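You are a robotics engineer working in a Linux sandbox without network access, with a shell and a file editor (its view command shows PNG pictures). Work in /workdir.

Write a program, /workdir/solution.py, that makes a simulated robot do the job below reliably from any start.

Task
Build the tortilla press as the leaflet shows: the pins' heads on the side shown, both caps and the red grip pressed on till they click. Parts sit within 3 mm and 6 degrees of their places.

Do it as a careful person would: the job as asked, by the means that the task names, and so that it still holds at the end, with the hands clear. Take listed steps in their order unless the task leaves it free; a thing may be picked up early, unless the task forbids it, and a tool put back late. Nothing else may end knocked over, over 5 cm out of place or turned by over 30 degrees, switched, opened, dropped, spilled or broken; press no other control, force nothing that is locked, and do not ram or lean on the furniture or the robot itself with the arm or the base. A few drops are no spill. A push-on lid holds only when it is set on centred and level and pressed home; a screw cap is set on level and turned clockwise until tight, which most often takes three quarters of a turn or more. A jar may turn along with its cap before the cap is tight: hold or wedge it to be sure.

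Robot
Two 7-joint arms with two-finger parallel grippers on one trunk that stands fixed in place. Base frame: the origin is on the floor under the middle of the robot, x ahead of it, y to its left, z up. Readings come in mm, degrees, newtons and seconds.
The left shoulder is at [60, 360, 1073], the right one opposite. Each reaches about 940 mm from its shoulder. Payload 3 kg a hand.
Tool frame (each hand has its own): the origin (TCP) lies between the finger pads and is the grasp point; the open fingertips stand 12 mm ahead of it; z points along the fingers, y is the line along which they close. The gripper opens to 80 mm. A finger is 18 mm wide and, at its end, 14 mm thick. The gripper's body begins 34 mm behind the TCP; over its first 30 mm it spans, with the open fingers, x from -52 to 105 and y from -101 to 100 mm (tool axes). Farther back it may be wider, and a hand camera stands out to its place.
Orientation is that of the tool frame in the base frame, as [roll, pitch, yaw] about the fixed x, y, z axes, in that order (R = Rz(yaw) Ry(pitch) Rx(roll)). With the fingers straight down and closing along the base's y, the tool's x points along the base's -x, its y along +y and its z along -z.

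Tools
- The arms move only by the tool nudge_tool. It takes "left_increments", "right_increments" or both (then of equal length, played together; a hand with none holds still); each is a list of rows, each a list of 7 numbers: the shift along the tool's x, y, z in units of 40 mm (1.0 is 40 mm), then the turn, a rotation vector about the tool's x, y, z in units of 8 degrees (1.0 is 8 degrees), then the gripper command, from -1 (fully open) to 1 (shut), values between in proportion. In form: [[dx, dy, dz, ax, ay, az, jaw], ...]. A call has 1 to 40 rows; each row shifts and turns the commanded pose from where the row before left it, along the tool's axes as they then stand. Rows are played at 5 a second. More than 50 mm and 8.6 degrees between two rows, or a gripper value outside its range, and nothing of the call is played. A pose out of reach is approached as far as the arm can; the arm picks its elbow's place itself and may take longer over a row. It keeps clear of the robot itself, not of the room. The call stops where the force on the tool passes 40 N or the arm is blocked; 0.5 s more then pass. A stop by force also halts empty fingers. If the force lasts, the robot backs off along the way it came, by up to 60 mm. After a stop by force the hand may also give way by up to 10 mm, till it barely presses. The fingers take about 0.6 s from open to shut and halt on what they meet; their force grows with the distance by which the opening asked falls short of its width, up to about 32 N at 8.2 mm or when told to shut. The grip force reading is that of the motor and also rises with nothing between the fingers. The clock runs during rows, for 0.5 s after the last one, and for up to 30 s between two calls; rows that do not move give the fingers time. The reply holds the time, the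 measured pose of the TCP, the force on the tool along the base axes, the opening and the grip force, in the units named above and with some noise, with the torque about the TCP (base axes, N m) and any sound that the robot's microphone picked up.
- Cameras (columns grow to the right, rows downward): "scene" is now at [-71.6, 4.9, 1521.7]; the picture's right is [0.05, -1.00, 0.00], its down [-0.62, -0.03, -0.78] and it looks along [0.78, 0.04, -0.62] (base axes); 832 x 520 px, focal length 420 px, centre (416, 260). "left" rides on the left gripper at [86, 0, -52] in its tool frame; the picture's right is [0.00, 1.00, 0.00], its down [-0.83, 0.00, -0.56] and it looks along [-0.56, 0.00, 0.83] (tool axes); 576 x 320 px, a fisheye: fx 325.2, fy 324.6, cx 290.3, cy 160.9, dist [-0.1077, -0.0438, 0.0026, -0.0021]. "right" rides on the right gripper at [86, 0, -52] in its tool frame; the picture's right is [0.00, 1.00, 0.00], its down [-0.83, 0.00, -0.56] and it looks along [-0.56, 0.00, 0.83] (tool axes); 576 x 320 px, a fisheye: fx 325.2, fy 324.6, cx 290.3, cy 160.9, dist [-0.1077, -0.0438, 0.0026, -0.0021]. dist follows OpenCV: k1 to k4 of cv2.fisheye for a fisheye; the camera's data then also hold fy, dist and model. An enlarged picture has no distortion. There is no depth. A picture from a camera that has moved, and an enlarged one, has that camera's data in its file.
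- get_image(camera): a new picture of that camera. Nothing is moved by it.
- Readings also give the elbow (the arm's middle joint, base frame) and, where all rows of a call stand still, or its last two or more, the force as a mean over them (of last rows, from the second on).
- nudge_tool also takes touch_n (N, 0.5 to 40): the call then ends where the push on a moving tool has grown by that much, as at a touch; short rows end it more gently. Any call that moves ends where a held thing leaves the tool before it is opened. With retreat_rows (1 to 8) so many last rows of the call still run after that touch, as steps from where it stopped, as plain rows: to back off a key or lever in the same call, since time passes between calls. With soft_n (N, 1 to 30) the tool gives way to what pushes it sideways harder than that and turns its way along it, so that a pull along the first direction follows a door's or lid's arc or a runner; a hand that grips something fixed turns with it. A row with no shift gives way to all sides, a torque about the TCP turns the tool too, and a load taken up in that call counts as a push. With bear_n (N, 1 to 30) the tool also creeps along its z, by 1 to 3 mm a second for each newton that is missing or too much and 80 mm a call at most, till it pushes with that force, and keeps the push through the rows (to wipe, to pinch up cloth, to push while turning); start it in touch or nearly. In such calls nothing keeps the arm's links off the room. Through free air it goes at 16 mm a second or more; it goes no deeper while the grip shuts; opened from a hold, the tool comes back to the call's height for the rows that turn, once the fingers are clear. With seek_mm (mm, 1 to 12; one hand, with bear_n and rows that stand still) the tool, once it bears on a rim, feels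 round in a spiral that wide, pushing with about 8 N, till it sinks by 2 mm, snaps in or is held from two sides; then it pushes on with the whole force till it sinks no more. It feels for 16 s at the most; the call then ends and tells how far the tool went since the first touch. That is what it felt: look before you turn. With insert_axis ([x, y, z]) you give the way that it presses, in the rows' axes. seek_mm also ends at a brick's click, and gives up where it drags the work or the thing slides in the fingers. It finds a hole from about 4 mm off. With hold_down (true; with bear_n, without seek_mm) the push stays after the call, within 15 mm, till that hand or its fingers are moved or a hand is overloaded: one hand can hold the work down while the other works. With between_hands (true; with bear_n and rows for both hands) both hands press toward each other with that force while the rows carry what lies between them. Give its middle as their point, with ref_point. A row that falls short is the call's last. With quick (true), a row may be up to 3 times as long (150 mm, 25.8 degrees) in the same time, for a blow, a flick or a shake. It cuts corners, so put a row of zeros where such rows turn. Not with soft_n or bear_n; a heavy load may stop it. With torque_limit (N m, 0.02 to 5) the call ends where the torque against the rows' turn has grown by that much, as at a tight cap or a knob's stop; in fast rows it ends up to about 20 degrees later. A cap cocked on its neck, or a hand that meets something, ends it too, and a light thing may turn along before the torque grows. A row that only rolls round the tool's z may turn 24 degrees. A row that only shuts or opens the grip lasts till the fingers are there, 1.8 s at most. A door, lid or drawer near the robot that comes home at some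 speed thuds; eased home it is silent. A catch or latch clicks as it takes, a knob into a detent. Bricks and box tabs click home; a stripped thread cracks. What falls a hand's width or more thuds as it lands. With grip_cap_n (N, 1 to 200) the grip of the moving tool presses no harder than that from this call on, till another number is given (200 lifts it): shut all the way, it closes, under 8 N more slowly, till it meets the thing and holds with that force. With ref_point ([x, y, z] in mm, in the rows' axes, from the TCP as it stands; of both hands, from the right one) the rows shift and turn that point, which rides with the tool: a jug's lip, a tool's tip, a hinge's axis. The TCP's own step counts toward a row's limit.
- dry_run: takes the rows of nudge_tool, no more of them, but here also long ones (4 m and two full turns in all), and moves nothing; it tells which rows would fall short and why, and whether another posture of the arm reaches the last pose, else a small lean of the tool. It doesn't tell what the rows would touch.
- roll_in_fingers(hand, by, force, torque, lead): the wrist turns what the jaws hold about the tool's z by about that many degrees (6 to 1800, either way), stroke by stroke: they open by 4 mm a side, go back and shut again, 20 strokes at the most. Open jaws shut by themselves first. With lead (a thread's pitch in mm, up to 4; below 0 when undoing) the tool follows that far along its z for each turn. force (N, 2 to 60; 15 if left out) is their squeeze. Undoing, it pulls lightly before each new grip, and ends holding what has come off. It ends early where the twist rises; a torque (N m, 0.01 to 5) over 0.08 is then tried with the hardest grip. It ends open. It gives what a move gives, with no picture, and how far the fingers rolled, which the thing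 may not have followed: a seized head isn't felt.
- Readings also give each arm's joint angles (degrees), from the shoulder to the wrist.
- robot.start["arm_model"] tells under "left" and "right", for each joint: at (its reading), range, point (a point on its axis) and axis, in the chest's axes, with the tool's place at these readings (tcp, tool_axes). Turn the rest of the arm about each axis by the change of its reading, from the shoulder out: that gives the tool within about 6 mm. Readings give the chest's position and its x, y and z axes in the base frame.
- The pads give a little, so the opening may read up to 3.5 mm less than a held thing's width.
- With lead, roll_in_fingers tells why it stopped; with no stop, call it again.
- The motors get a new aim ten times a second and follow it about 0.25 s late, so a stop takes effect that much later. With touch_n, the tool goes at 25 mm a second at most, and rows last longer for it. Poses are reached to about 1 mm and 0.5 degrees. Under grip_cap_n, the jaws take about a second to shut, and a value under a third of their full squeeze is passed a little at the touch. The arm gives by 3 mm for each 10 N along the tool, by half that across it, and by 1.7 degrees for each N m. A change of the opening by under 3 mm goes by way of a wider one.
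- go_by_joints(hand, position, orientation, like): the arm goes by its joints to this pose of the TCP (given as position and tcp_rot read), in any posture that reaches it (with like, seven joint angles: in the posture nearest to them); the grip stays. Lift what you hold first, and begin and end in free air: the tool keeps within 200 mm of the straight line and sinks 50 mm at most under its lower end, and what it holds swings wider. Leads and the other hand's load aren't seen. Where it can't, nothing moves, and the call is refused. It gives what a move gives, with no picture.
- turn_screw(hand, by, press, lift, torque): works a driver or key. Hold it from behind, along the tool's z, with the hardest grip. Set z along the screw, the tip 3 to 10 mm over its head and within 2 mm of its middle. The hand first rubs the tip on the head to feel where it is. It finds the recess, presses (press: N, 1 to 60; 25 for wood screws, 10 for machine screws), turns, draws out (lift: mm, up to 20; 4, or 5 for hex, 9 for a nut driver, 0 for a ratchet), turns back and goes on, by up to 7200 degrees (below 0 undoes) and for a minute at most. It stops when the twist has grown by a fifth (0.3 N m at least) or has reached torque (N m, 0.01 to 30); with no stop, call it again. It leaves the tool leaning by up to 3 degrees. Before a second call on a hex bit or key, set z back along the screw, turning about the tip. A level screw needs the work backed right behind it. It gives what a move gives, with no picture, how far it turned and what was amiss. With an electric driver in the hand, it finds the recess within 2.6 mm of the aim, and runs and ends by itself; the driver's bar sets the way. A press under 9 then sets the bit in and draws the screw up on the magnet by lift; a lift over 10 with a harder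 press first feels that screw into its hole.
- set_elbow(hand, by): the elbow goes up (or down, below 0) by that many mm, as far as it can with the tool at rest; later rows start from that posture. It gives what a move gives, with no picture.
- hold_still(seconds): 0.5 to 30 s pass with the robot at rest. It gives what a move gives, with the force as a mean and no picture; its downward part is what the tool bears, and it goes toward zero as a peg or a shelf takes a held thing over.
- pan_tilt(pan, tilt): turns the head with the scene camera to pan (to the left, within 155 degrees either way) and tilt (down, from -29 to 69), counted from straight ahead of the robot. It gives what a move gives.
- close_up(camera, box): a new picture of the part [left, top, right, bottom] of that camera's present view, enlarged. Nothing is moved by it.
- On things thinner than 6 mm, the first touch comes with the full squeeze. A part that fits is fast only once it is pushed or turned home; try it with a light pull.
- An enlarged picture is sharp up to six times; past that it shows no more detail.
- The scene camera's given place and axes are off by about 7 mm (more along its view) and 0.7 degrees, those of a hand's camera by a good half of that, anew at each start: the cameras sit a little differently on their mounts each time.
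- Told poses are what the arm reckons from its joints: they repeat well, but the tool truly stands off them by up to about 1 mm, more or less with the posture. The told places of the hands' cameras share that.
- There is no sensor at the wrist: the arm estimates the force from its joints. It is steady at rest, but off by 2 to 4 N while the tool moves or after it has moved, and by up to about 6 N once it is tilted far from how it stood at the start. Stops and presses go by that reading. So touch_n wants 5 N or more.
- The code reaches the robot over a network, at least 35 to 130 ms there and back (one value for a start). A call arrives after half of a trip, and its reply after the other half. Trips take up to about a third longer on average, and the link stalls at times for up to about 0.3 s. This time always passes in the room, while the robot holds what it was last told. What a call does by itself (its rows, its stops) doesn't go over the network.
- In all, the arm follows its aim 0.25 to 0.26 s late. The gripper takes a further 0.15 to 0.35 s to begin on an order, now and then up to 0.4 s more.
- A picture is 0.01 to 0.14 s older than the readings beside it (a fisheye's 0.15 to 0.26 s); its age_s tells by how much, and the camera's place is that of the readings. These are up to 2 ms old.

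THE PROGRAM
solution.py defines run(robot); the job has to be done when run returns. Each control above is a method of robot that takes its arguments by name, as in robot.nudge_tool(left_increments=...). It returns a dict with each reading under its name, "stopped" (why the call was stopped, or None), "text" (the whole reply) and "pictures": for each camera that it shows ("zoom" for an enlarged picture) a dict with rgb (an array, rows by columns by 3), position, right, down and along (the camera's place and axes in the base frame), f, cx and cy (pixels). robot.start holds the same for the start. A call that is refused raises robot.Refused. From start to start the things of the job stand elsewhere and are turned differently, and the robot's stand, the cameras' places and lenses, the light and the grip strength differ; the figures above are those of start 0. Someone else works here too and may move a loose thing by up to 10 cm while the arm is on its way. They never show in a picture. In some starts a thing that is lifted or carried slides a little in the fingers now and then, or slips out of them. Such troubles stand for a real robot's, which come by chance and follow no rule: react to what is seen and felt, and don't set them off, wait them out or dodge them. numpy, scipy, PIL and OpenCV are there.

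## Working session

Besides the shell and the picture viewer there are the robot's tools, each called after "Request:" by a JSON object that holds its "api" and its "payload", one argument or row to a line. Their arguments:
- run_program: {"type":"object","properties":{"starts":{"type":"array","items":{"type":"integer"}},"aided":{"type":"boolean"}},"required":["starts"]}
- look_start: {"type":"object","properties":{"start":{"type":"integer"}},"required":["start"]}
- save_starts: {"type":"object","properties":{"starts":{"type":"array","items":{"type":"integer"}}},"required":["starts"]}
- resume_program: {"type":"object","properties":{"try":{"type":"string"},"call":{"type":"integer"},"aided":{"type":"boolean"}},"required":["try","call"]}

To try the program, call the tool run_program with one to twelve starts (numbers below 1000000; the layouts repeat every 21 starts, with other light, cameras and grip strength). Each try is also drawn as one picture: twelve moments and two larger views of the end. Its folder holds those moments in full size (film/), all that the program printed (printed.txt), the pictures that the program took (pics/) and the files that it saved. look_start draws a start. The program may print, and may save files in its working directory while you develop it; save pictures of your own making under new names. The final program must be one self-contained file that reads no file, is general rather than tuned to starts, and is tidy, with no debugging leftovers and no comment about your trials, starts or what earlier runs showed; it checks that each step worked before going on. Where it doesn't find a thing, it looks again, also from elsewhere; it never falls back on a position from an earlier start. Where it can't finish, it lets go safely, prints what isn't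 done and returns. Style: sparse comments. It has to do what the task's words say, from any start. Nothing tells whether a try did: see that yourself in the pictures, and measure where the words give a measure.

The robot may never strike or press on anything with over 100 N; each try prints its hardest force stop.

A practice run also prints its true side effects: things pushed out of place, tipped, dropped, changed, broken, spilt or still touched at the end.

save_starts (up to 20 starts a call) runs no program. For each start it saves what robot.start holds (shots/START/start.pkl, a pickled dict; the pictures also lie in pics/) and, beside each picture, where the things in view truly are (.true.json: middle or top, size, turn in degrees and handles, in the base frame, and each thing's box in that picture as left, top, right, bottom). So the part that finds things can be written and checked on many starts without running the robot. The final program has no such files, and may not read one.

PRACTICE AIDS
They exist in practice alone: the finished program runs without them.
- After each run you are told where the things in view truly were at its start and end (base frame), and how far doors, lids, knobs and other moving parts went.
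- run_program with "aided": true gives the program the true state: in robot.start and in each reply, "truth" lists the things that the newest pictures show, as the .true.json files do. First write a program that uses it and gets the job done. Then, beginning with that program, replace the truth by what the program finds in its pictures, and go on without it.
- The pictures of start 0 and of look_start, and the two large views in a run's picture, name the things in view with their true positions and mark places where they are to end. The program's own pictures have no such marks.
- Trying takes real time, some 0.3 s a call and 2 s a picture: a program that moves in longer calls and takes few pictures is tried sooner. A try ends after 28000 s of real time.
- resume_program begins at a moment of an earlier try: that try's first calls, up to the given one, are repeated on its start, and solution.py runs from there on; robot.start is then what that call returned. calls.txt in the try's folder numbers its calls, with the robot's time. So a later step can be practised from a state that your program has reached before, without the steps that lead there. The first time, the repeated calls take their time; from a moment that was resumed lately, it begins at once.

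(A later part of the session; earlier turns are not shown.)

```bash
cd /workdir && wc -l src/*.py && cat src/d_arm.py
```

```text
   298 src/a_shapes.py
   206 src/b_vision.py
   184 src/c_room.py
   276 src/d_arm.py
   416 src/e_plan.py
   646 src/f_job.py
  2026 total


# ---------------------------------------------------------------- the arms and cameras

MOUNT = frame((86.1, 0, -51.6), Rotation.from_matrix([[0, -0.827, -0.5622], [1, 0, 0], [0, -0.5622, 0.827]]).as_matrix())
DOWN = np.diag([1.0, -1, -1])


def hull_points(x0, x1, y0, y1, z0, z1, step, padding):
    points = grid(*[np.linspace(a, b, int(np.ceil((b - a) / step)) + 1) for a, b in ((x0, x1), (y0, y1), (z0, z1))])
    points = points[((points == points.min(0)) | (points == points.max(0))).any(1)]
    return np.c_[points, np.full(len(points), padding)]


# Boxes round the hand in the tool frame, each with a spacing for points on it and the room that these are to keep.
HAND_BOXES = [(-22, 22, -101, 101, -60, -34, 9, 2), (-32, 32, -101, 101, -100, -60, 16, 4),
              (-52, -30, -17, 17, -90, -34, 9, 2), (74, 111, -14, 14, -85, -48, 9, 4),
              (32, 74, -9, 9, -110, -68, 12, 3), (-50, 50, -50, 50, -280, -100, 30, 8)]
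FINGER_BOXES = [(-9, 9, 0, 14, -6, 9, 4, 0.7), (-6, 6, 0, 13, 11, 12, 4, 0.7),
                (-10, 10, 10, 21, -14, -13, 5, 1), (-10, 10, 13, 27, -33, -21, 6, 1)]
PALM, FINGER = (np.vstack([hull_points(*box) for box in boxes]) for boxes in (HAND_BOXES, FINGER_BOXES))
HAND, KNUCKLE = (Shape([Solid(rect(*box[:4]), 2, *box[4:6]) for box in HAND_BOXES[:n]], step=50) for n in (6, 1))


def hand_points(opening):
    finger = FINGER + [0, opening / 2, 0, 0]
    return np.vstack([PALM, finger, finger * [1, -1, 1, 1]])


def pointing(heading, tilt=0, lean=0):
    """Fingers down with the camera toward a heading; tilt lowers the camera, lean turns about the heading."""
    return rot(Z * heading) @ rot(X * lean) @ rot(Y * tilt) @ DOWN


HEAD_POSES = [(7, 36), (0, 40), (13, 33)]
PARKING = {1: frame((400, 480, 1270), pointing(130)), -1: frame((400, -275, 1270), pointing(230))}


class Arm:
    """One arm: its readings, its kinematics and its camera."""

    def __init__(self, side, start):
        self.side, self.sign = side, 1 if side == 'left' else -1
        model, chest = start['arm_model'][side], frame(start['chest position'], np.array(start['chest axes']).T)
        self.zero, self.limits = np.array(model['at']), np.array(model['range'])
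        self.hubs, self.axes = apply(chest, model['point']), unit(np.array(model['axis']) @ chest[:3, :3].T)
        self.tool = chest @ frame(model['tcp'], Rotation.from_matrix(np.array(model['tool_axes']).T).as_matrix())
        self.roll_sense = np.sign(self.axes[6] @ self.tool[:3, 2])
        self.lens = start['pictures'][side]
        self.mount, self.grey = MOUNT, grey_of(self.lens['rgb'])
        self.size = np.array(self.lens['rgb'].shape[1::-1])
        self.asked, self.load, self.width = 80, None, None
        self.read(start)

    def read(self, reply):
        def value(name):
            return np.array(reply[f'{self.side}_{name}'], float)
        self.pose = frame(value('position'), Rotation.from_euler('xyz', value('tcp_rot'), degrees=True).as_matrix())
        self.joints, self.force = value('joint angles'), value('contact_force')
        self.opening = float(value('gripper_width'))

    def forward(self, joints):
        turns = rot(self.axes * (joints - self.zero)[:, None])
        R, p, axes, hubs = np.eye(3), np.zeros(3), np.zeros((7, 3)), np.zeros((7, 3))
        for i in range(7):
            axes[i], hubs[i] = R @ self.axes[i], R @ self.hubs[i] + p
            R = R @ turns[i]
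            p = hubs[i] - R @ self.hubs[i]
        return frame(p, R) @ self.tool, axes, hubs

    def correction(self, joints, goal, swivel=None):
        """The least change of the joints toward a pose, and how far off it is; swivel is for the third joint."""
        T, axes, hubs = self.forward(joints)
        pull, twist = (0, 0) if swivel is None else (50, np.radians(swivel - joints[2]))
        error = np.r_[goal[:3, 3] - T[:3, 3], 200 * np.radians(turn_of(goal @ inv(T))), pull * twist]
        J = np.vstack([np.cross(axes, T[:3, 3] - hubs).T, 200 * axes.T, pull * np.eye(7)[2]])
        step = np.degrees(np.linalg.solve(J.T @ J + 20 * np.eye(7), J.T @ error))
        return step * min(1, 25 / (abs(step).max() + 1e-9)), norm(error)

    def spare(self, joints):
        return np.minimum(joints - self.limits[:, 0], self.limits[:, 1] - joints).min()

    def posture(self, goal, inward=0):
        """Joint angles for a pose, with the elbow up or swung inward by some degrees; None if it is out of reach."""
        out = goal[:3, 3] - self.hubs[0]
        if norm(out) > 920:
            return None
        joints = np.array([-self.sign * np.degrees(np.arctan2(out[1], out[0])), 25, 0, 80, 0, 90, 0])
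        joints[6] = self.roll_sense * turn_of(inv(self.forward(joints)[0]) @ goal)[2]
        for _ in range(16):
            step, error = self.correction(joints, goal, -inward)
            if error < 1:
                joints[6] = wrap(joints[6] - self.limits[6].mean()) + self.limits[6].mean()
                return joints if self.spare(joints) > 9 and joints[3] > 36 else None
            joints = joints + step
            joints[3] = max(joints[3], 30)
        return None

    def track(self, joints, path):
        """The postures that the arm takes along a path."""
        postures = []
        for T in path:
            for _ in range(3):
                joints = joints + self.correction(joints, T)[0]
            postures.append(joints)
        return postures

    def elbow(self, joints):
        return self.forward(joints)[2][3]

    def links(self, joints):
        """Balls round the elbow and the forearm."""
        _, axes, hubs = self.forward(joints)
        along = hubs[4] + np.outer(np.linspace(0, 1, 6), axes[4] * (axes[4] @ (hubs[3] - hubs[4])))
        return np.c_[np.vstack([along, hubs[3] + 55 * axes[3], hubs[3] - 55 * axes[3]]), np.full(8, 60)]

    def leg(self, start, end, stride, like=None):
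        """Poses along a straight line; a long roll goes the way round that the wrist allows in the end posture."""
        tip = swing(start[:3, 2], end[:3, 2])
        roll = turn_of(start[:3, :3].T @ rot(-tip) @ end[:3, :3])[2]
        like = self.posture(end) if like is None and abs(roll) > 20 else like
        if like is not None:
            a = self.posture(start) if apart(start, self.pose)[1] > 5 else None
            wanted = self.roll_sense * (like - (self.joints if a is None else a))[6]
            roll = wanted + wrap(roll - wanted)
        shift = end[:3, 3] - start[:3, 3]
        n = int(max(1, np.ceil(max(norm(shift) / stride, np.hypot(norm(tip), roll) / 7))))
        shares = np.cumsum([0.4] + [1] * n + [0.4]) / (n + 0.8) if n > 2 else np.arange(1, n + 1) / n
        return [frame(start[:3, 3] + s * shift, rot(s * tip) @ start[:3, :3] @ rot(Z * s * roll)) for s in shares]

    def rows(self, poses):
        steps = [inv(a) @ b for a, b in zip([self.pose] + poses, poses)]
        return [[*map(float, s[:3, 3] / 40), *map(float, turn_of(s) / 8), 1 - self.asked / 40] for s in steps]

    def pixels(self, points):
        """Where points lie in the fisheye picture."""
        lens, q = self.lens, apply(inv(self.pose @ self.mount), points)
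        angle = np.minimum(np.arctan2(norm(q[:, :2], axis=1), q[:, 2]), 1.1)
        radius = angle * (1 + sum(k * angle ** (2 * i + 2) for i, k in enumerate(lens['dist'])))
        return unit(q[:, :2]) * radius[:, None] * [lens['f'], lens['fy']] + [lens['cx'], lens['cy']]

    def sees(self, point):
        return np.all(abs(self.pixels([point]) - self.size / 2) < self.size / 2)

    def box(self, points, widest):
        """The part of the picture that holds these points."""
        pixels = self.pixels(points)
        lo, hi = np.clip(pixels.min(0) - 6, 0, self.size), np.clip(pixels.max(0) + 6, 0, self.size)
        half = np.minimum(np.clip((hi - lo).max(), 90, widest), self.size) / 2
        middle = np.clip((lo + hi) / 2, half, self.size - half)
        return [int(v) for v in np.r_[middle - half, middle + half]]


class Body:
    """The calls to the robot."""

    def __init__(self, robot):
        self.robot = robot
        self.left, self.right = self.arms = [Arm(side, robot.start) for side in ('left', 'right')]
        self.scene, self.scene_error, self.clicks = robot.start['pictures']['scene'], np.eye(4), 0

    def other(self, arm):
        return self.left if arm is self.right else self.right

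    def call(self, name, **arguments):
        try:
            reply = getattr(self.robot, name)(**arguments)
        except self.robot.Refused as refusal:
            raise Setback(f'{name} was refused: {refusal}') from None
        if 'left_position' in reply:
            for arm in self.arms:
                arm.read(reply)
        heard = reply['text'].partition('heard:')[2].partition('\n')[0]
        self.clicks += ('snap' in heard or 'click' in heard) - ('pop' in heard)
        return reply

    def play(self, paths, pause=0, **options):
        """Plays a path for each arm given; tells why it was stopped, if it was."""
        length = max(map(len, paths.values())) + pause
        rows = {arm: arm.rows(path + (path[-1:] or [arm.pose]) * (length - len(path))) for arm, path in paths.items()}
        for first in range(0, length, 40):
            chunk = {f'{arm.side}_increments': rows[arm][first:first + 40] for arm in rows}
            if stopped := self.call('nudge_tool', **chunk, **options)['stopped']:
                return stopped
        return None

    def follow(self, arm, path):
        stopped = self.play({arm: path}, 1)
        distance, angle = apart(arm.pose, path[-1])
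        if stopped or distance > 12 or angle > 4:
            raise Setback(f'the {arm.side} hand did not get to its place ({stopped})')

    def go(self, arm, goal, stride=25):
        self.follow(arm, arm.leg(arm.pose, goal, stride))

    def trim(self, arm, goal, within=0.6):
        for _ in range(3):
            if np.all(np.array(apart(arm.pose, goal)) < (within, 0.7 * within)):
                break
            self.go(arm, goal, 10)

    def feel(self, arm, goal, force=8, stride=5):
        """Goes straight toward a pose and stops at a touch; tells whether it touched."""
        return bool(self.play({arm: arm.leg(arm.pose, goal, stride)}, touch_n=force))

    def swing_elbow(self, arm, joints):
        """Takes another posture with the hand in the same pose; tells whether there was a way."""
        turn = Rotation.from_matrix(arm.pose[:3, :3]).as_euler('xyz', degrees=True)
        with contextlib.suppress(Setback):
            self.call('go_by_joints', hand=arm.side, position=arm.pose[:3, 3].tolist(), orientation=turn.tolist(),
                      like=joints.tolist())
            return True
        return False

    def set_jaws(self, arm, opening):
        arm.asked = float(opening)
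        self.play({arm: []}, 3)

    def shut(self, arm, opening=0):
        """Closes the fingers gently, then squeezes."""
        arm.asked = float(opening)
        self.play({arm: []}, 1, grip_cap_n=12)
        self.play({arm: []}, 3, grip_cap_n=200)

    def zoom(self, camera, box):
        return self.call('close_up', camera=camera, box=box)['pictures']['zoom']

    def shoot(self, arm, points, widest=np.inf):
        picture = self.zoom(arm.side, arm.box(points, widest))
        return Shot(picture['rgb'], picture['f'], (picture['cx'] - 0.5, picture['cy'] - 0.5), arm.pose @ arm.mount,
                    arm.grey, [(finger_shape(arm.opening), arm.pose), (KNUCKLE, arm.pose)])

    def shoot_scene(self, points):
        whole, size = self.scene, np.array(self.scene['rgb'].shape[1::-1])
        q = apply(inv(camera_pose(whole) @ self.scene_error), points)
        pixels = whole['f'] * q[:, :2] / q[:, 2:] + [whole['cx'], whole['cy']]
        half = size * np.clip(((np.ptp(pixels, axis=0) + 8) / size).max(), 1 / 6, 1) / 2
        middle = np.clip((pixels.min(0) + pixels.max(0)) / 2, half, size - half)
        picture = self.zoom('scene', [int(v) for v in np.r_[middle - half, middle + half]])
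        hands = [(shape, arm.pose) for arm in self.arms for shape in (HAND, finger_shape(arm.opening))]
        return Shot(picture['rgb'], picture['f'], (picture['cx'] - 0.5, picture['cy'] - 0.5),
                    camera_pose(picture) @ self.scene_error, grey_of(whole['rgb']), hands)

    def calibrate(self, arm):
        """Finds how the camera sits on the hand from where it sees the finger pads."""
        best = 0
        for opening in (80, 68, 56):
            if opening != arm.asked:
                self.set_jaws(arm, opening)
            fingers = finger_shape(arm.opening)
            shot = self.shoot(arm, apply(arm.pose, grid([-14, 14], [-1, 1], [-6, 12]) * [1, arm.opening / 2 + 22, 1]))
            shot.pose, shot.screen = MOUNT, []
            (_, T), = search(shot, fingers, [np.eye(4)], grid(*[spread(11, 1)] * 3), 1)
            T, support = fit([shot], fingers, T, (4, 4, 4, 0.4, 0.3, 0.4), 1, prior=np.eye(4))
            if support > best:
                best, arm.mount = support, inv(T) @ MOUNT
            if best > 0.75:
                break

    def panorama(self, ahead):
        """The scene picture with enlarged tiles set in along the counter."""
        self.scene = whole = self.call('get_image', camera='scene')['pictures']['scene']
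        height, width = whole['rgb'].shape[:2]
        rgb = cv2.resize(whole['rgb'], None, fx=3, fy=3, interpolation=cv2.INTER_CUBIC).astype(np.float32)
        f, centre, pose = 3 * whole['f'], 3 * np.array([whole['cx'], whole['cy']]) - 0.5, camera_pose(whole)
        for left, y in ((24, 650), (264, 100), (504, -400)):
            q = apply(inv(pose), [ahead, y, COUNTER_HEIGHT + 20])
            top = int(np.clip(whole['cy'] + whole['f'] * q[1] / q[2] - 85, 0, height - 170))
            tile = self.zoom('scene', [left, top, left + 272, top + 170])
            scale = f / tile['f']
            warp = np.c_[scale * np.eye(2), centre - scale * (np.array([tile['cx'], tile['cy']]) - 0.5)]
            fade = np.pad(np.ones(np.array(tile['rgb'].shape[:2]) - 40, np.float32), 20, 'linear_ramp')
            fade, tile = (cv2.warpAffine(image, warp, (3 * width, 3 * height)) for image in (fade, tile['rgb']))
            gain = np.median((rgb[fade > 0.99][::9] + 1) / (tile[fade > 0.99][::9] + 1.0), 0)
            rgb += fade[..., None] * (tile * gain.astype(np.float32) - rgb)
        return Shot(np.clip(rgb, 0, 255).astype(np.uint8), f, centre, pose @ self.scene_error, grey_of(whole['rgb']))
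```

```bash
cd /workdir && cat src/e_plan.py
```

```text
# ---------------------------------------------------------------- choosing grasps and ways

# Where a part may be held: the point, the axis that the fingers close along (None: any across a round part),
# the width, and how far ahead of the TCP the point may lie.
DEEP, ANY, TIPS = (2, 3.5, 5, 6.5), (2, 4, 6.5, 9, 11), (6, 7, 8)
SHAFT = 8
HOLDS = {
    'plate': [((7, 0, 30.5), Y, 32, DEEP)],
    'block': [((0, 0, 0), Y, 56, ANY), ((0, 0, 0), X, 40, ANY), ((0, 0, 0), Z, 30, ANY)],
    'lever': [((-5, 0, 0), Y, 32, ANY), ((-35, 0, 0), Y, 32, ANY), ((30, 0, 0), Y, 32, ANY), ((0, 0, 0), Z, 22, ANY)],
    'grip': [((-5, 0, 0), None, 28, DEEP)],
    'cap': [((-3, 0, 0), None, 22, DEEP)],
    'pin': [((-42, 0, 0), None, 22, DEEP), ((4, 0, 0), None, SHAFT, TIPS), ((37, 0, 0), None, SHAFT, TIPS)],
    'rest': [((4, y, 13), X, 40, ANY) for y in (-51, 51)],
}
# In the leaflet's order: where each part belongs on the base, the way that it goes in, and from how far.
SEATS = {
    'plate': (frame((-17.9, 0, 32.6)), -Z, 86),
    'low pin': (level(-109.2, -2.7, 62.6, 90), Y, 84),
    'low cap': (level(-109.2, 43.6, 62.3, -90), -Y, 18),
    'block': (frame((53.8, 0, 67.8)), -Z, 20),
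    'lever': (frame((-10.8, 0, 94)), -Z, 34),
    'high pin': (level(105.2, -2.7, 94, 90), Y, 84),
    'high cap': (level(105.2, 43.6, 93.7, -90), -Y, 18),
    'grip': (frame((-152.3, 0, 94)), X, 35),
}
UNDER = {'block': 'plate', 'grip': 'lever'}
HINGES = {'plate': np.array([-109.2, 0, 62.6]), 'lever': np.array([105.2, 0, 94])}
PRESSED = ('low cap', 'high cap', 'grip')
AIM_OFF = {'lever': -2}
TILTS = (0, 6, -6, 12, -12, 18, -18, 25, 33, 42)
STEEPEST, TIPPING = 36, 31
BERTH, LONG_TURN, INLAND, EASY_REACH = 140, 40, 95, 770
BASE_PLAY = (1.5, 1.5, 0.6, 0.1, 0.1, 0.3)
FLIPS = {'block': [rot(Z * 180), rot(X * 180), rot(Y * 180)], 'lever': [rot(X * 180)]}


def backed(T, distance):
    return T @ frame((0, 0, -distance))


class Grasp:
    def __init__(self, tool, thing, width):
        self.tool, self.width = tool, width
        self.held = inv(tool) @ thing.pose
        self.opening = min(width + (11 if thing.kind == 'pin' else 16), 80)
        self.back = 140 if thing.shape.radius > 100 else 75


class Planner:
    def __init__(self, room):
        self.room, self.caution = room, 2

    def gap(self, points, ignore=()):
        """The least room left between padded points and the counter, the walls and the things."""
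        room, p, padding = self.room, points[:, :3], points[:, 3]
        free = np.minimum(np.maximum(p[:, 2] - room.top, room.front - 10 - p[:, 0]), room.front + 495 - p[:, 0])
        free = np.minimum(free, np.maximum(p[:, 1] - (room.right - 52), room.front - 220 - p[:, 0]))
        for thing in room.known(*ignore):
            T = thing.pose
            near = norm(p - apply(T, thing.shape.centre), axis=1) < thing.shape.radius + 40
            if near.any():
                distance = thing.shape.distance(apply(inv(T), p[near])) - (10 if thing is room.leaflet else 0)
                free[near] = np.minimum(free[near], distance)
        return (free - padding).min()

    def hand_gap(self, tool, opening, load=None, ignore=()):
        points = hand_points(opening)
        if load is not None:
            points = np.vstack([points, np.c_[apply(load.local, load.shape.skin), np.zeros(len(load.shape.skin))]])
        return self.gap(np.c_[apply(tool, points[:, :3]), points[:, 3]], [load, *ignore])

    def link_gap(self, arm, joints):
        """The room that the elbow and the forearm keep from what stands to the right of the counter."""
        balls = arm.links(joints)
        out = balls[:, :2] * [-1, 1] + [self.room.front - 220, 45 - self.room.right]
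        return (np.where(out.min(1) > 0, norm(out, axis=1), out.max(1)) - balls[:, 3]).min()

    def postures(self, arm, T):
        """The postures for a pose that keep the arm clear, the one with the highest elbow first."""
        for inward in (0, 15, 30, 45):
            if (joints := arm.posture(T, inward)) is None:
                return
            if self.link_gap(arm, joints) > (18 if arm.load else 25):
                yield joints

    def reaches(self, arm, *poses):
        """Whether the arm gets to these poses. While a grasp is still to be chosen, some reach is kept in reserve."""
        for T in poses:
            if arm.sign * T[1, 3] < arm.sign * PARKING[-arm.sign][1, 3] + 100:
                return False
            joints = next(self.postures(arm, T), None)
            if joints is None or (joints[3] < 36 + 7 * self.caution and not arm.load):
                return False
        return True

    def fits(self, arm, tool, openings, ignore=()):
        least = -0.5 if arm.load else 0
        return self.reaches(arm, tool) and all(self.hand_gap(tool, o, ignore=ignore) > least for o in openings)

    def leeways(self, arm, postures):
        """How well postures keep from the furniture and from the ends of the joints' ranges, up to a score of 20."""
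        return [min(self.link_gap(arm, joints), 4 * arm.spare(joints), 20) for joints in postures]

    def elbow_swing(self, arm, path, stops, ends):
        """At which stop on a path the arm had best change its posture, and to which; also the leeway that it then has."""
        def free(a, b):
            return all(self.hand_gap(arm.forward(a + s * (b - a))[0], arm.opening, arm.load) > 18 for s in (0.2, 0.5, 0.8))

        ahead = [arm.joints] + arm.track(arm.joints, path)
        before = [20] * (stops[0] + 1) + self.leeways(arm, ahead[stops[0] + 1:])
        awkward = ends and norm(arm.elbow(ahead[-1]) - arm.elbow(ends[0])) > 90
        best, needed = (0, None, min(before)), min(before) + (-1 if awkward else 6)
        for end in ends:
            if needed < 20:
                back = arm.track(end, path[::-1] + [arm.pose])[::-1]
                after = self.leeways(arm, back)
                for stop in stops:
                    leeway = min(before[:stop + 1] + after[stop:])
                    if leeway > needed and abs(back[stop][2]) < 70 and free(ahead[stop], back[stop]):
                        best, needed = (stop, back[stop], leeway), leeway
        return best

    def viewpoint(self, arm, point, distance):
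        for tilt, heading in itertools.product((0, 12, 24), (180, 150, 210, 120, 240)):
            R = pointing(heading, tilt)
            tool = frame(point - R @ apply(MOUNT, Z * distance), R)
            if self.reaches(arm, tool) and self.hand_gap(tool, 80) > 25:
                return tool
        return None

    def grasps(self, thing):
        """Ways to take a thing as it lies, the plainest first; each comes as a list of ever shallower grasps."""
        T, options = thing.pose, []
        liked = {'pin': 12, 'cap': 12}.get(thing.kind, 0)
        for rank, (point, axis, width, rises) in enumerate(HOLDS[thing.kind]):
            if axis is not None:
                closings = [T[:3, :3] @ axis] if abs(T[2, :3] @ axis) < 0.3 else []
            elif abs(T[2, 0]) < 0.5:
                closings = [unit(np.cross(Z, T[:3, 0]))]
            else:
                closings = [T[:3, :3] @ rot(X * a) @ Z for a in np.arange(0, 180, thing.shape.period)]
                point = X * np.sign(T[2, 0]) * (thing.shape.hi[0] - 7)
            leans = spread(24 if width == SHAFT else 8 if axis is None else 0, 4)
            for closing, side, tilt, lean in itertools.product(closings, (1, -1), TILTS, leans):
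                heading = np.degrees(np.arctan2(-side * closing[0], side * closing[1]))
                facing = rot(Z * heading)[:, 0] @ T[:3, 0] > 0
                cost = 10 * rank + abs(tilt - liked) / 3 + abs(lean) + 5 * facing
                options.append((cost, apply(T, point), width, rises, heading, tilt, lean))
        for _, point, width, rises, heading, tilt, lean in sorted(options, key=lambda o: o[0]):
            yield [Grasp(backed(frame(point, pointing(heading, tilt, lean)), rise), thing, width) for rise in rises]

    def grasp(self, arm, thing, usable):
        """The plainest grasp that is free, in reach and good for what comes next."""
        if norm(thing.pose[:3, 3] - arm.hubs[0]) > 950:
            return None
        for depths in self.grasps(thing):
            if usable(depths[-1]) and self.reaches(arm, depths[0].tool, backed(depths[-1].tool, 40)):
                free = (g for g in depths
                        if all(self.hand_gap(backed(g.tool, d), g.opening) > 0 for d in (0, 12, 30, 60)))
                if grasp := next(filter(usable, itertools.islice(free, 2)), None):
                    return grasp
        return None

    def seating(self, arm, thing, held, width, seat, on=None):
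        """The pose of the hand when what it holds is home, or None if it can't bring it there."""
        if width == SHAFT:
            return None
        home, way, distance = SEATS[seat]
        base = self.room.base.pose if on is None else on
        home, way = base @ home, base[:3, :3] @ way
        if thing.shape.period:
            tool = home @ inv(held)
            sideways = np.cross(Z, home[:3, 0])
            away = np.sign(sideways[0]) if thing.kind != 'grip' else 1
            lean = away * np.degrees(np.arctan2(tool[:3, 2] @ sideways, -tool[2, 2]))
            leans = (0, 10, -10) if thing.kind == 'grip' else (8, 16, 24, 32, 0)
            tools = [turned(tool, home[:3, 0] * away * (a - lean), home[:3, 3]) for a in leans]
        else:
            tools = [home @ frame(R=flip) @ inv(held) for flip in [np.eye(3)] + FLIPS.get(thing.kind, [])]
        if thing.kind == 'cap' and (tools[0][:3, 0] @ way > 0 or tools[0][:3, 2] @ way < -0.03):
            return None
        spare = 3 if thing.kind == 'pin' else 0
        for tool in tools:
            if (tool[2, 2] < -0.5 and self.fits(arm, shifted(tool, -way * spare), (width, width + 9), [thing])
                    and self.fits(arm, shifted(tool, -way * distance), (width,), [thing])):
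                return tool
        return None

    def good_for(self, arm, thing, seat):
        """A test whether a grasp lets the hand bring a thing to a seat."""
        answers = {}

        def usable(grasp):
            key = tuple(np.round(grasp.held[:3] * [20, 20, 20, 1]).ravel())
            if key not in answers:
                answers[key] = self.seating(arm, thing, grasp.held, grasp.width, seat) is not None
            return answers[key]
        return usable

    def places(self, thing, near, *arms):
        """Free poses for a thing on the counter; first those near a point, off the edge and in easy reach."""
        room, stance = self.room, stances(thing.kind)[0]

        def cost(spot):
            stretch = max(0, *(norm(spot - arm.hubs[0, :2]) - EASY_REACH for arm in arms))
            return norm(spot - near[:2]) + 3 * max(0, room.front + INLAND - spot[0]) + 8 * stretch

        for x, y in sorted(grid(room.front + np.arange(45, 240, 25), np.arange(-400, 600, 25)), key=cost):
            for yaw in (0, -45, -90, 45, 90, 135, -135, 180):
                T = level(x, y, room.top, yaw) @ stance
                points = apply(T, thing.shape.skin)
                if points[:, 0].min() > room.front + 22 and points[:, 1].min() > room.right + 30 and all(
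                        t.shape.distance(apply(inv(t.pose), points)).min() > 24 for t in room.known(thing)):
                    yield T

    def layings(self, thing, held, width, place):
        """Poses of the hand that leave a thing in a place. One that was standing is let go on an edge, to tip over."""
        def steepest(flips, count):
            return sorted((flat @ frame(R=flip) @ inv(held) for flip in flips), key=lambda T: T[2, 2])[:count]

        flat, period = level(*place[:3, 3], yaw_of(place)), thing.shape.period
        if period:
            tools = steepest(rot(np.outer(np.arange(0, 360, period), X)), 0 if width == SHAFT else 2)
            tools += steepest(rot(np.outer(np.arange(0, 360, 10), X)), 2)
        else:
            tools = steepest([np.eye(3)] + FLIPS.get(thing.kind, []), 2)
        for tool in tools:
            erect = swing(tool[:3, 2], -Z)
            if norm(erect) < STEEPEST + TIPPING:
                tool = turned(tool, unit(erect) * max(0, norm(erect) - STEEPEST), place[:3, 3])
                yield shifted(tool, Z * (self.room.top - apply(tool @ held, thing.shape.points)[:, 2].min()))

    def setting_down(self, arm, thing, held, width, place):
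        return next((T for T in self.layings(thing, held, width, place) if self.reaches(arm, backed(T, 50))
                     and self.fits(arm, shifted(T, Z), (width, width + 9), [thing])), None)

    def dropping(self, arm, place):
        """A pose of the hand that brings what it holds, however that lies, close above a place; or None."""
        points = np.vstack([hand_points(arm.width)[:, :3], apply(arm.load.local, arm.load.shape.skin)])
        for heading in (180, 90, 270, 0):
            R = pointing(heading)
            tool = frame([*(place[:3, 3] - R @ arm.load.local[:3, 3])[:2], self.room.top + 2 - (points @ R[2]).min()], R)
            if self.reaches(arm, tool, backed(tool, 50)) and self.hand_gap(tool, min(80, arm.width + 12), arm.load) > 0:
                return tool
        return None

    def relay(self, giver, taker, thing, usable):
        """A grasp for one hand, and a place to leave the thing in, from where a hand gets a usable grasp."""
        home, lying = thing.pose, stances(thing.kind)[0]
        first = self.grasp(giver, thing, lambda g: list(self.layings(thing, g.held, g.width, lying)))
        thing.pose = lying
        hopeful = first and any(usable(depths[-1]) for depths in self.grasps(thing))
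        thing.pose = home
        if not hopeful:
            return None
        middle = np.array([self.room.front + INLAND, 250 * giver.sign if giver is taker else 0])
        places = (place for place in itertools.islice(self.places(thing, middle, giver, taker), 400)
                  if self.setting_down(giver, thing, first.held, first.width, place) is not None)
        return next((place for place in itertools.islice(places, 90)
                     if self.holds_at(thing, place, lambda: self.grasp(taker, thing, usable))), None)

    def holds_at(self, thing, place, test):
        """Whether a test would hold with the thing in another place, also if it ended up a little off."""
        home = thing.local
        for off in (self.caution, -self.caution):
            thing.pose = shifted(turned(place, Z * off), (X + Y) * off)
            if not (passed := test()):
                break
        thing.local = home
        return passed

    def tugs(self, arms, thing, fetchable):
        """Ways to draw a part along to where it can be fetched: the hand, its pose on top of the part, and the shift."""
        room, home = self.room, thing.pose
        skin, middle = apply(home, thing.shape.skin), apply(home, thing.shape.centre)

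        def clearance(shift):
            return min([t.shape.distance(apply(inv(t.pose), skin[skin[:, 2] > middle[2] - 4] + shift)).min()
                        for t in room.known(thing)] + [(skin + shift)[:, 0].min() - room.front])

        shifts = [rot(Z * a) @ X * distance for a in range(0, 360, 30) for distance in (20, 40, 70, 110)]
        shifts = [v for v in shifts if abs(room.floor_at(*(middle + v)[:2]) - room.floor_at(*middle[:2])) < 1
                  and all(clearance(v * share) > min(clearance(0), 8) - 1 for share in (0.1, 0.25, 0.5, 0.75, 1))]
        for shift in sorted(shifts, key=lambda v: norm(v) / 6 - min(clearance(v), 60))[:12]:
            worth = self.holds_at(thing, shifted(home, shift), fetchable)
            for ahead, arm, heading in itertools.product((0, 5, 10) if worth else (), arms, (180, 135, 225, 90, 270)):
                tool = frame([*(middle + ahead * unit(shift))[:2], skin[:, 2].max() + 12], pointing(heading))
                if all(self.fits(arm, shifted(tool, v), [0], [thing]) for v in (Z * 70, 0, shift / 2, shift)):
                    yield arm, inv(home) @ tool, shift

    def within_reach(self, arm, T):
        inward = unit((arm.hubs[0] - T[:3, 3]) * [1, 1, 0])
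        return next((U for U in (shifted(T, inward * d) for d in range(0, 160, 20))
                     if arm.posture(U) is not None), T)

    def way(self, arm, goal, stride, then):
        """A path to a goal from where the hand can go on to another pose: in two parts, with a posture between them.

        The way to a pose that is near is straight; any other goes up, across and down, as low as is safe.
        A part is carried over the counter rather than along its edge.
        """
        start, opening, room = arm.pose, max(arm.opening, arm.asked), self.room
        beyond, ends = arm.leg(goal, then, 25), list(self.postures(arm, then))

        def gaps(path):
            return (self.hand_gap(T, opening, arm.load) for T in thinned(np.array(path), 24))

        def raised(T, height, back, aside):
            back = np.clip(T[0, 3] - room.front - (INLAND if arm.load else -100), 0, back)
            return self.within_reach(arm, shifted(T, [-back, -arm.sign * aside, max(0, room.top + height - T[2, 3])]))

        def inland(T):
            return self.within_reach(arm, shifted(T, X * max(0, room.front + INLAND - T[0, 3]))) if arm.load else T

        def leg(a, b, step):
            return arm.leg(a, b, min(stride, step)) if apart(a, b)[0] > 1 else []

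        at_ends = min(gaps([start, goal]))
        if np.all(np.array(apart(start, goal)) < (130, 20)):
            path = arm.leg(start, goal, min(stride, 12))
            if all(g > min(at_ends - 1, 8) for g in gaps(arm.leg(start, goal, 6))) \
                    and min(self.leeways(arm, arm.track(arm.joints, path + beyond))) > 0:
                return [], None, path
        for aside, height, back in itertools.product((0, 120), (60, 90, 125, 160, 200, 250), (0, 90)):
            high = [raised(T, height, back, aside) for T in (start, goal)]
            a, b = map(inland, high)
            across = leg(high[0], a, stride) + arm.leg(a, b, stride, ends[0] if ends else None) + leg(b, high[1], stride)
            least = min(14, min(gaps(high)) - 1) if height > 160 else 14
            if all(g > least for g in gaps(across)):
                up, down = leg(start, high[0], 16), leg(high[1], goal, 16)
                if all(g > min(at_ends, 6 if aside else 0) - 1 for g in gaps([start] + up + down)):
                    path = up + across + down
                    stop, joints, leeway = self.elbow_swing(arm, path + beyond, range(len(up), len(up + across) + 1), ends)
                    if leeway > 4:
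                        return path[:stop], joints, path[stop:]
        raise Setback(f'there is no free way for the {arm.side} hand')

    def slide_gap(self, path):
        """The least room that the base keeps from loose things on its way along these poses."""
        room, least = self.room, np.inf
        slab = room.base.shape.solids[0]
        rim = thinned(slab.edges[:, 0], 16)
        for thing in room.known(room.base):
            for T in path:
                if thing.carrier is None and norm(T[:3, 3] - apply(thing.pose, thing.shape.centre)) < thing.shape.radius + 190:
                    least = min(least, slab.distance(apply(inv(T) @ thing.pose, thing.shape.skin)).min(),
                                thing.shape.distance(apply(inv(thing.pose) @ T, rim)).min())
        return least

    def slides(self, yaw, wanted_y):
        """Free ways to slide the base to the front of the counter and turn it to a yaw, the best first.

        A long turn is a stroke of its own, made on the spot where there is most room for it.
        """
        start = self.room.base.pose
        (x, y, z), now = start[:3, 3], yaw_of(start)
        front, by = self.room.front + BERTH, wrap(yaw - now + 90) - 90
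        margin = min(8, self.slide_gap([start]) - 2)

        def line(*stops):
            return [level(*(a[:2] + (b[:2] - a[:2]) * s), z, a[2] + (b[2] - a[2]) * s)
                    for a, b in zip(np.array(stops), np.array(stops)[1:])
                    for s in np.linspace(0, 1, int(max(norm(b[:2] - a[:2]) / 5, abs(b[2] - a[2]) / 2)) + 2)[1:]]

        def tightness(hub):
            gap = self.slide_gap([level(*hub, z, now + a) for a in np.linspace(0, by, 25)])
            return abs(hub[1] - y) / 50 - min(gap, 20) - 0.8 * hub[0]

        if abs(by) > LONG_TURN:
            hubs = sorted(grid(front + np.array([5, -3]), y + spread(100, 5)), key=tightness)[:8]
            routes = [[(*hub, now + np.sign(by) * LONG_TURN), (*hub, now + by)] for hub in hubs[:3] if norm(hub - (x, y)) < 15]
            routes += [[*via, (*hub, now)] for hub in hubs for via in ([], [(hub[0], y, now)])]
        else:
            ends = sorted(wanted_y + spread(130, 10), key=lambda v: abs(v - wanted_y - 1))
            routes = ([*via, (front, end, now + by)] for end in ends if self.slide_gap([level(front, end, z, yaw)]) > 12
                      for via in ([], [(front, y, now + by)], [(x, end, now + by)]))
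        paths = (line((x, y, now), *route) for route in routes)
        return (path for path in paths if self.slide_gap(path[::3]) > margin)

    def base_holds(self, path):
        """Holds on a pair of posts, each with the opening to ask for and the part of a path that it is good for."""
        base = self.room.base
        turns = np.cumsum(wrap(np.diff([yaw_of(T) for T in [base.pose] + path])))
        pairs = sorted([(-109.2, 0, 64), (105.2, 0, 82)], key=lambda p: apply(base.pose, p)[0])
        pairs += [(40, 0, 97)] * (sum(t.kind == 'pin' and t.carrier is base for t in self.room.things) == 2)
        if abs(turns[-1]) > LONG_TURN:
            # A plain grip slips in a long turn. Set aslant, the fingers take the tall posts like a spanner.
            for heading in (180, 0):
                yield frame((105.2, 0, 82), pointing(heading - 51.5 * np.sign(turns[-1]))), 53, path
        for tilt, point, heading in itertools.product((0, 18), pairs, (180, 0)):
            yield frame(point, pointing(heading, tilt)), 0, path[:(abs(turns) <= LONG_TURN).sum()]

    def drag(self, arms, whole):
        """The hand, hold and opening that take the base farthest along a path, and that part of the path."""
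        base, best = self.room.base, (None, None, None, [])
        riders = [base] + [t for t in self.room.things if t.carrier is base]
        arms = sorted(arms, key=lambda a: norm(a.hubs[0] - whole[len(whole) // 2][:3, 3]))
        for (hold, opening, path), arm in itertools.product(self.base_holds(whole), arms):
            tool = base.pose @ hold
            if len(path) > len(best[3]) and self.fits(arm, tool, [80, 68 if opening else 80]) \
                    and self.fits(arm, backed(tool, 75), [80]):
                count, roll = 0, arm.posture(tool)[6]
                for index in [*range(4, len(path) - 1, 5), len(path) - 1]:
                    tool = path[index] @ hold
                    if not self.fits(arm, tool, [80], riders) or not self.reaches(arm, backed(tool, 50)):
                        break
                    roll, before = arm.posture(tool)[6], roll
                    if abs(roll - before) > 90:
                        break
                    count = index + 1
                if count > len(best[3]):
                    best = arm, hold, opening, path[:count]
        return best
```

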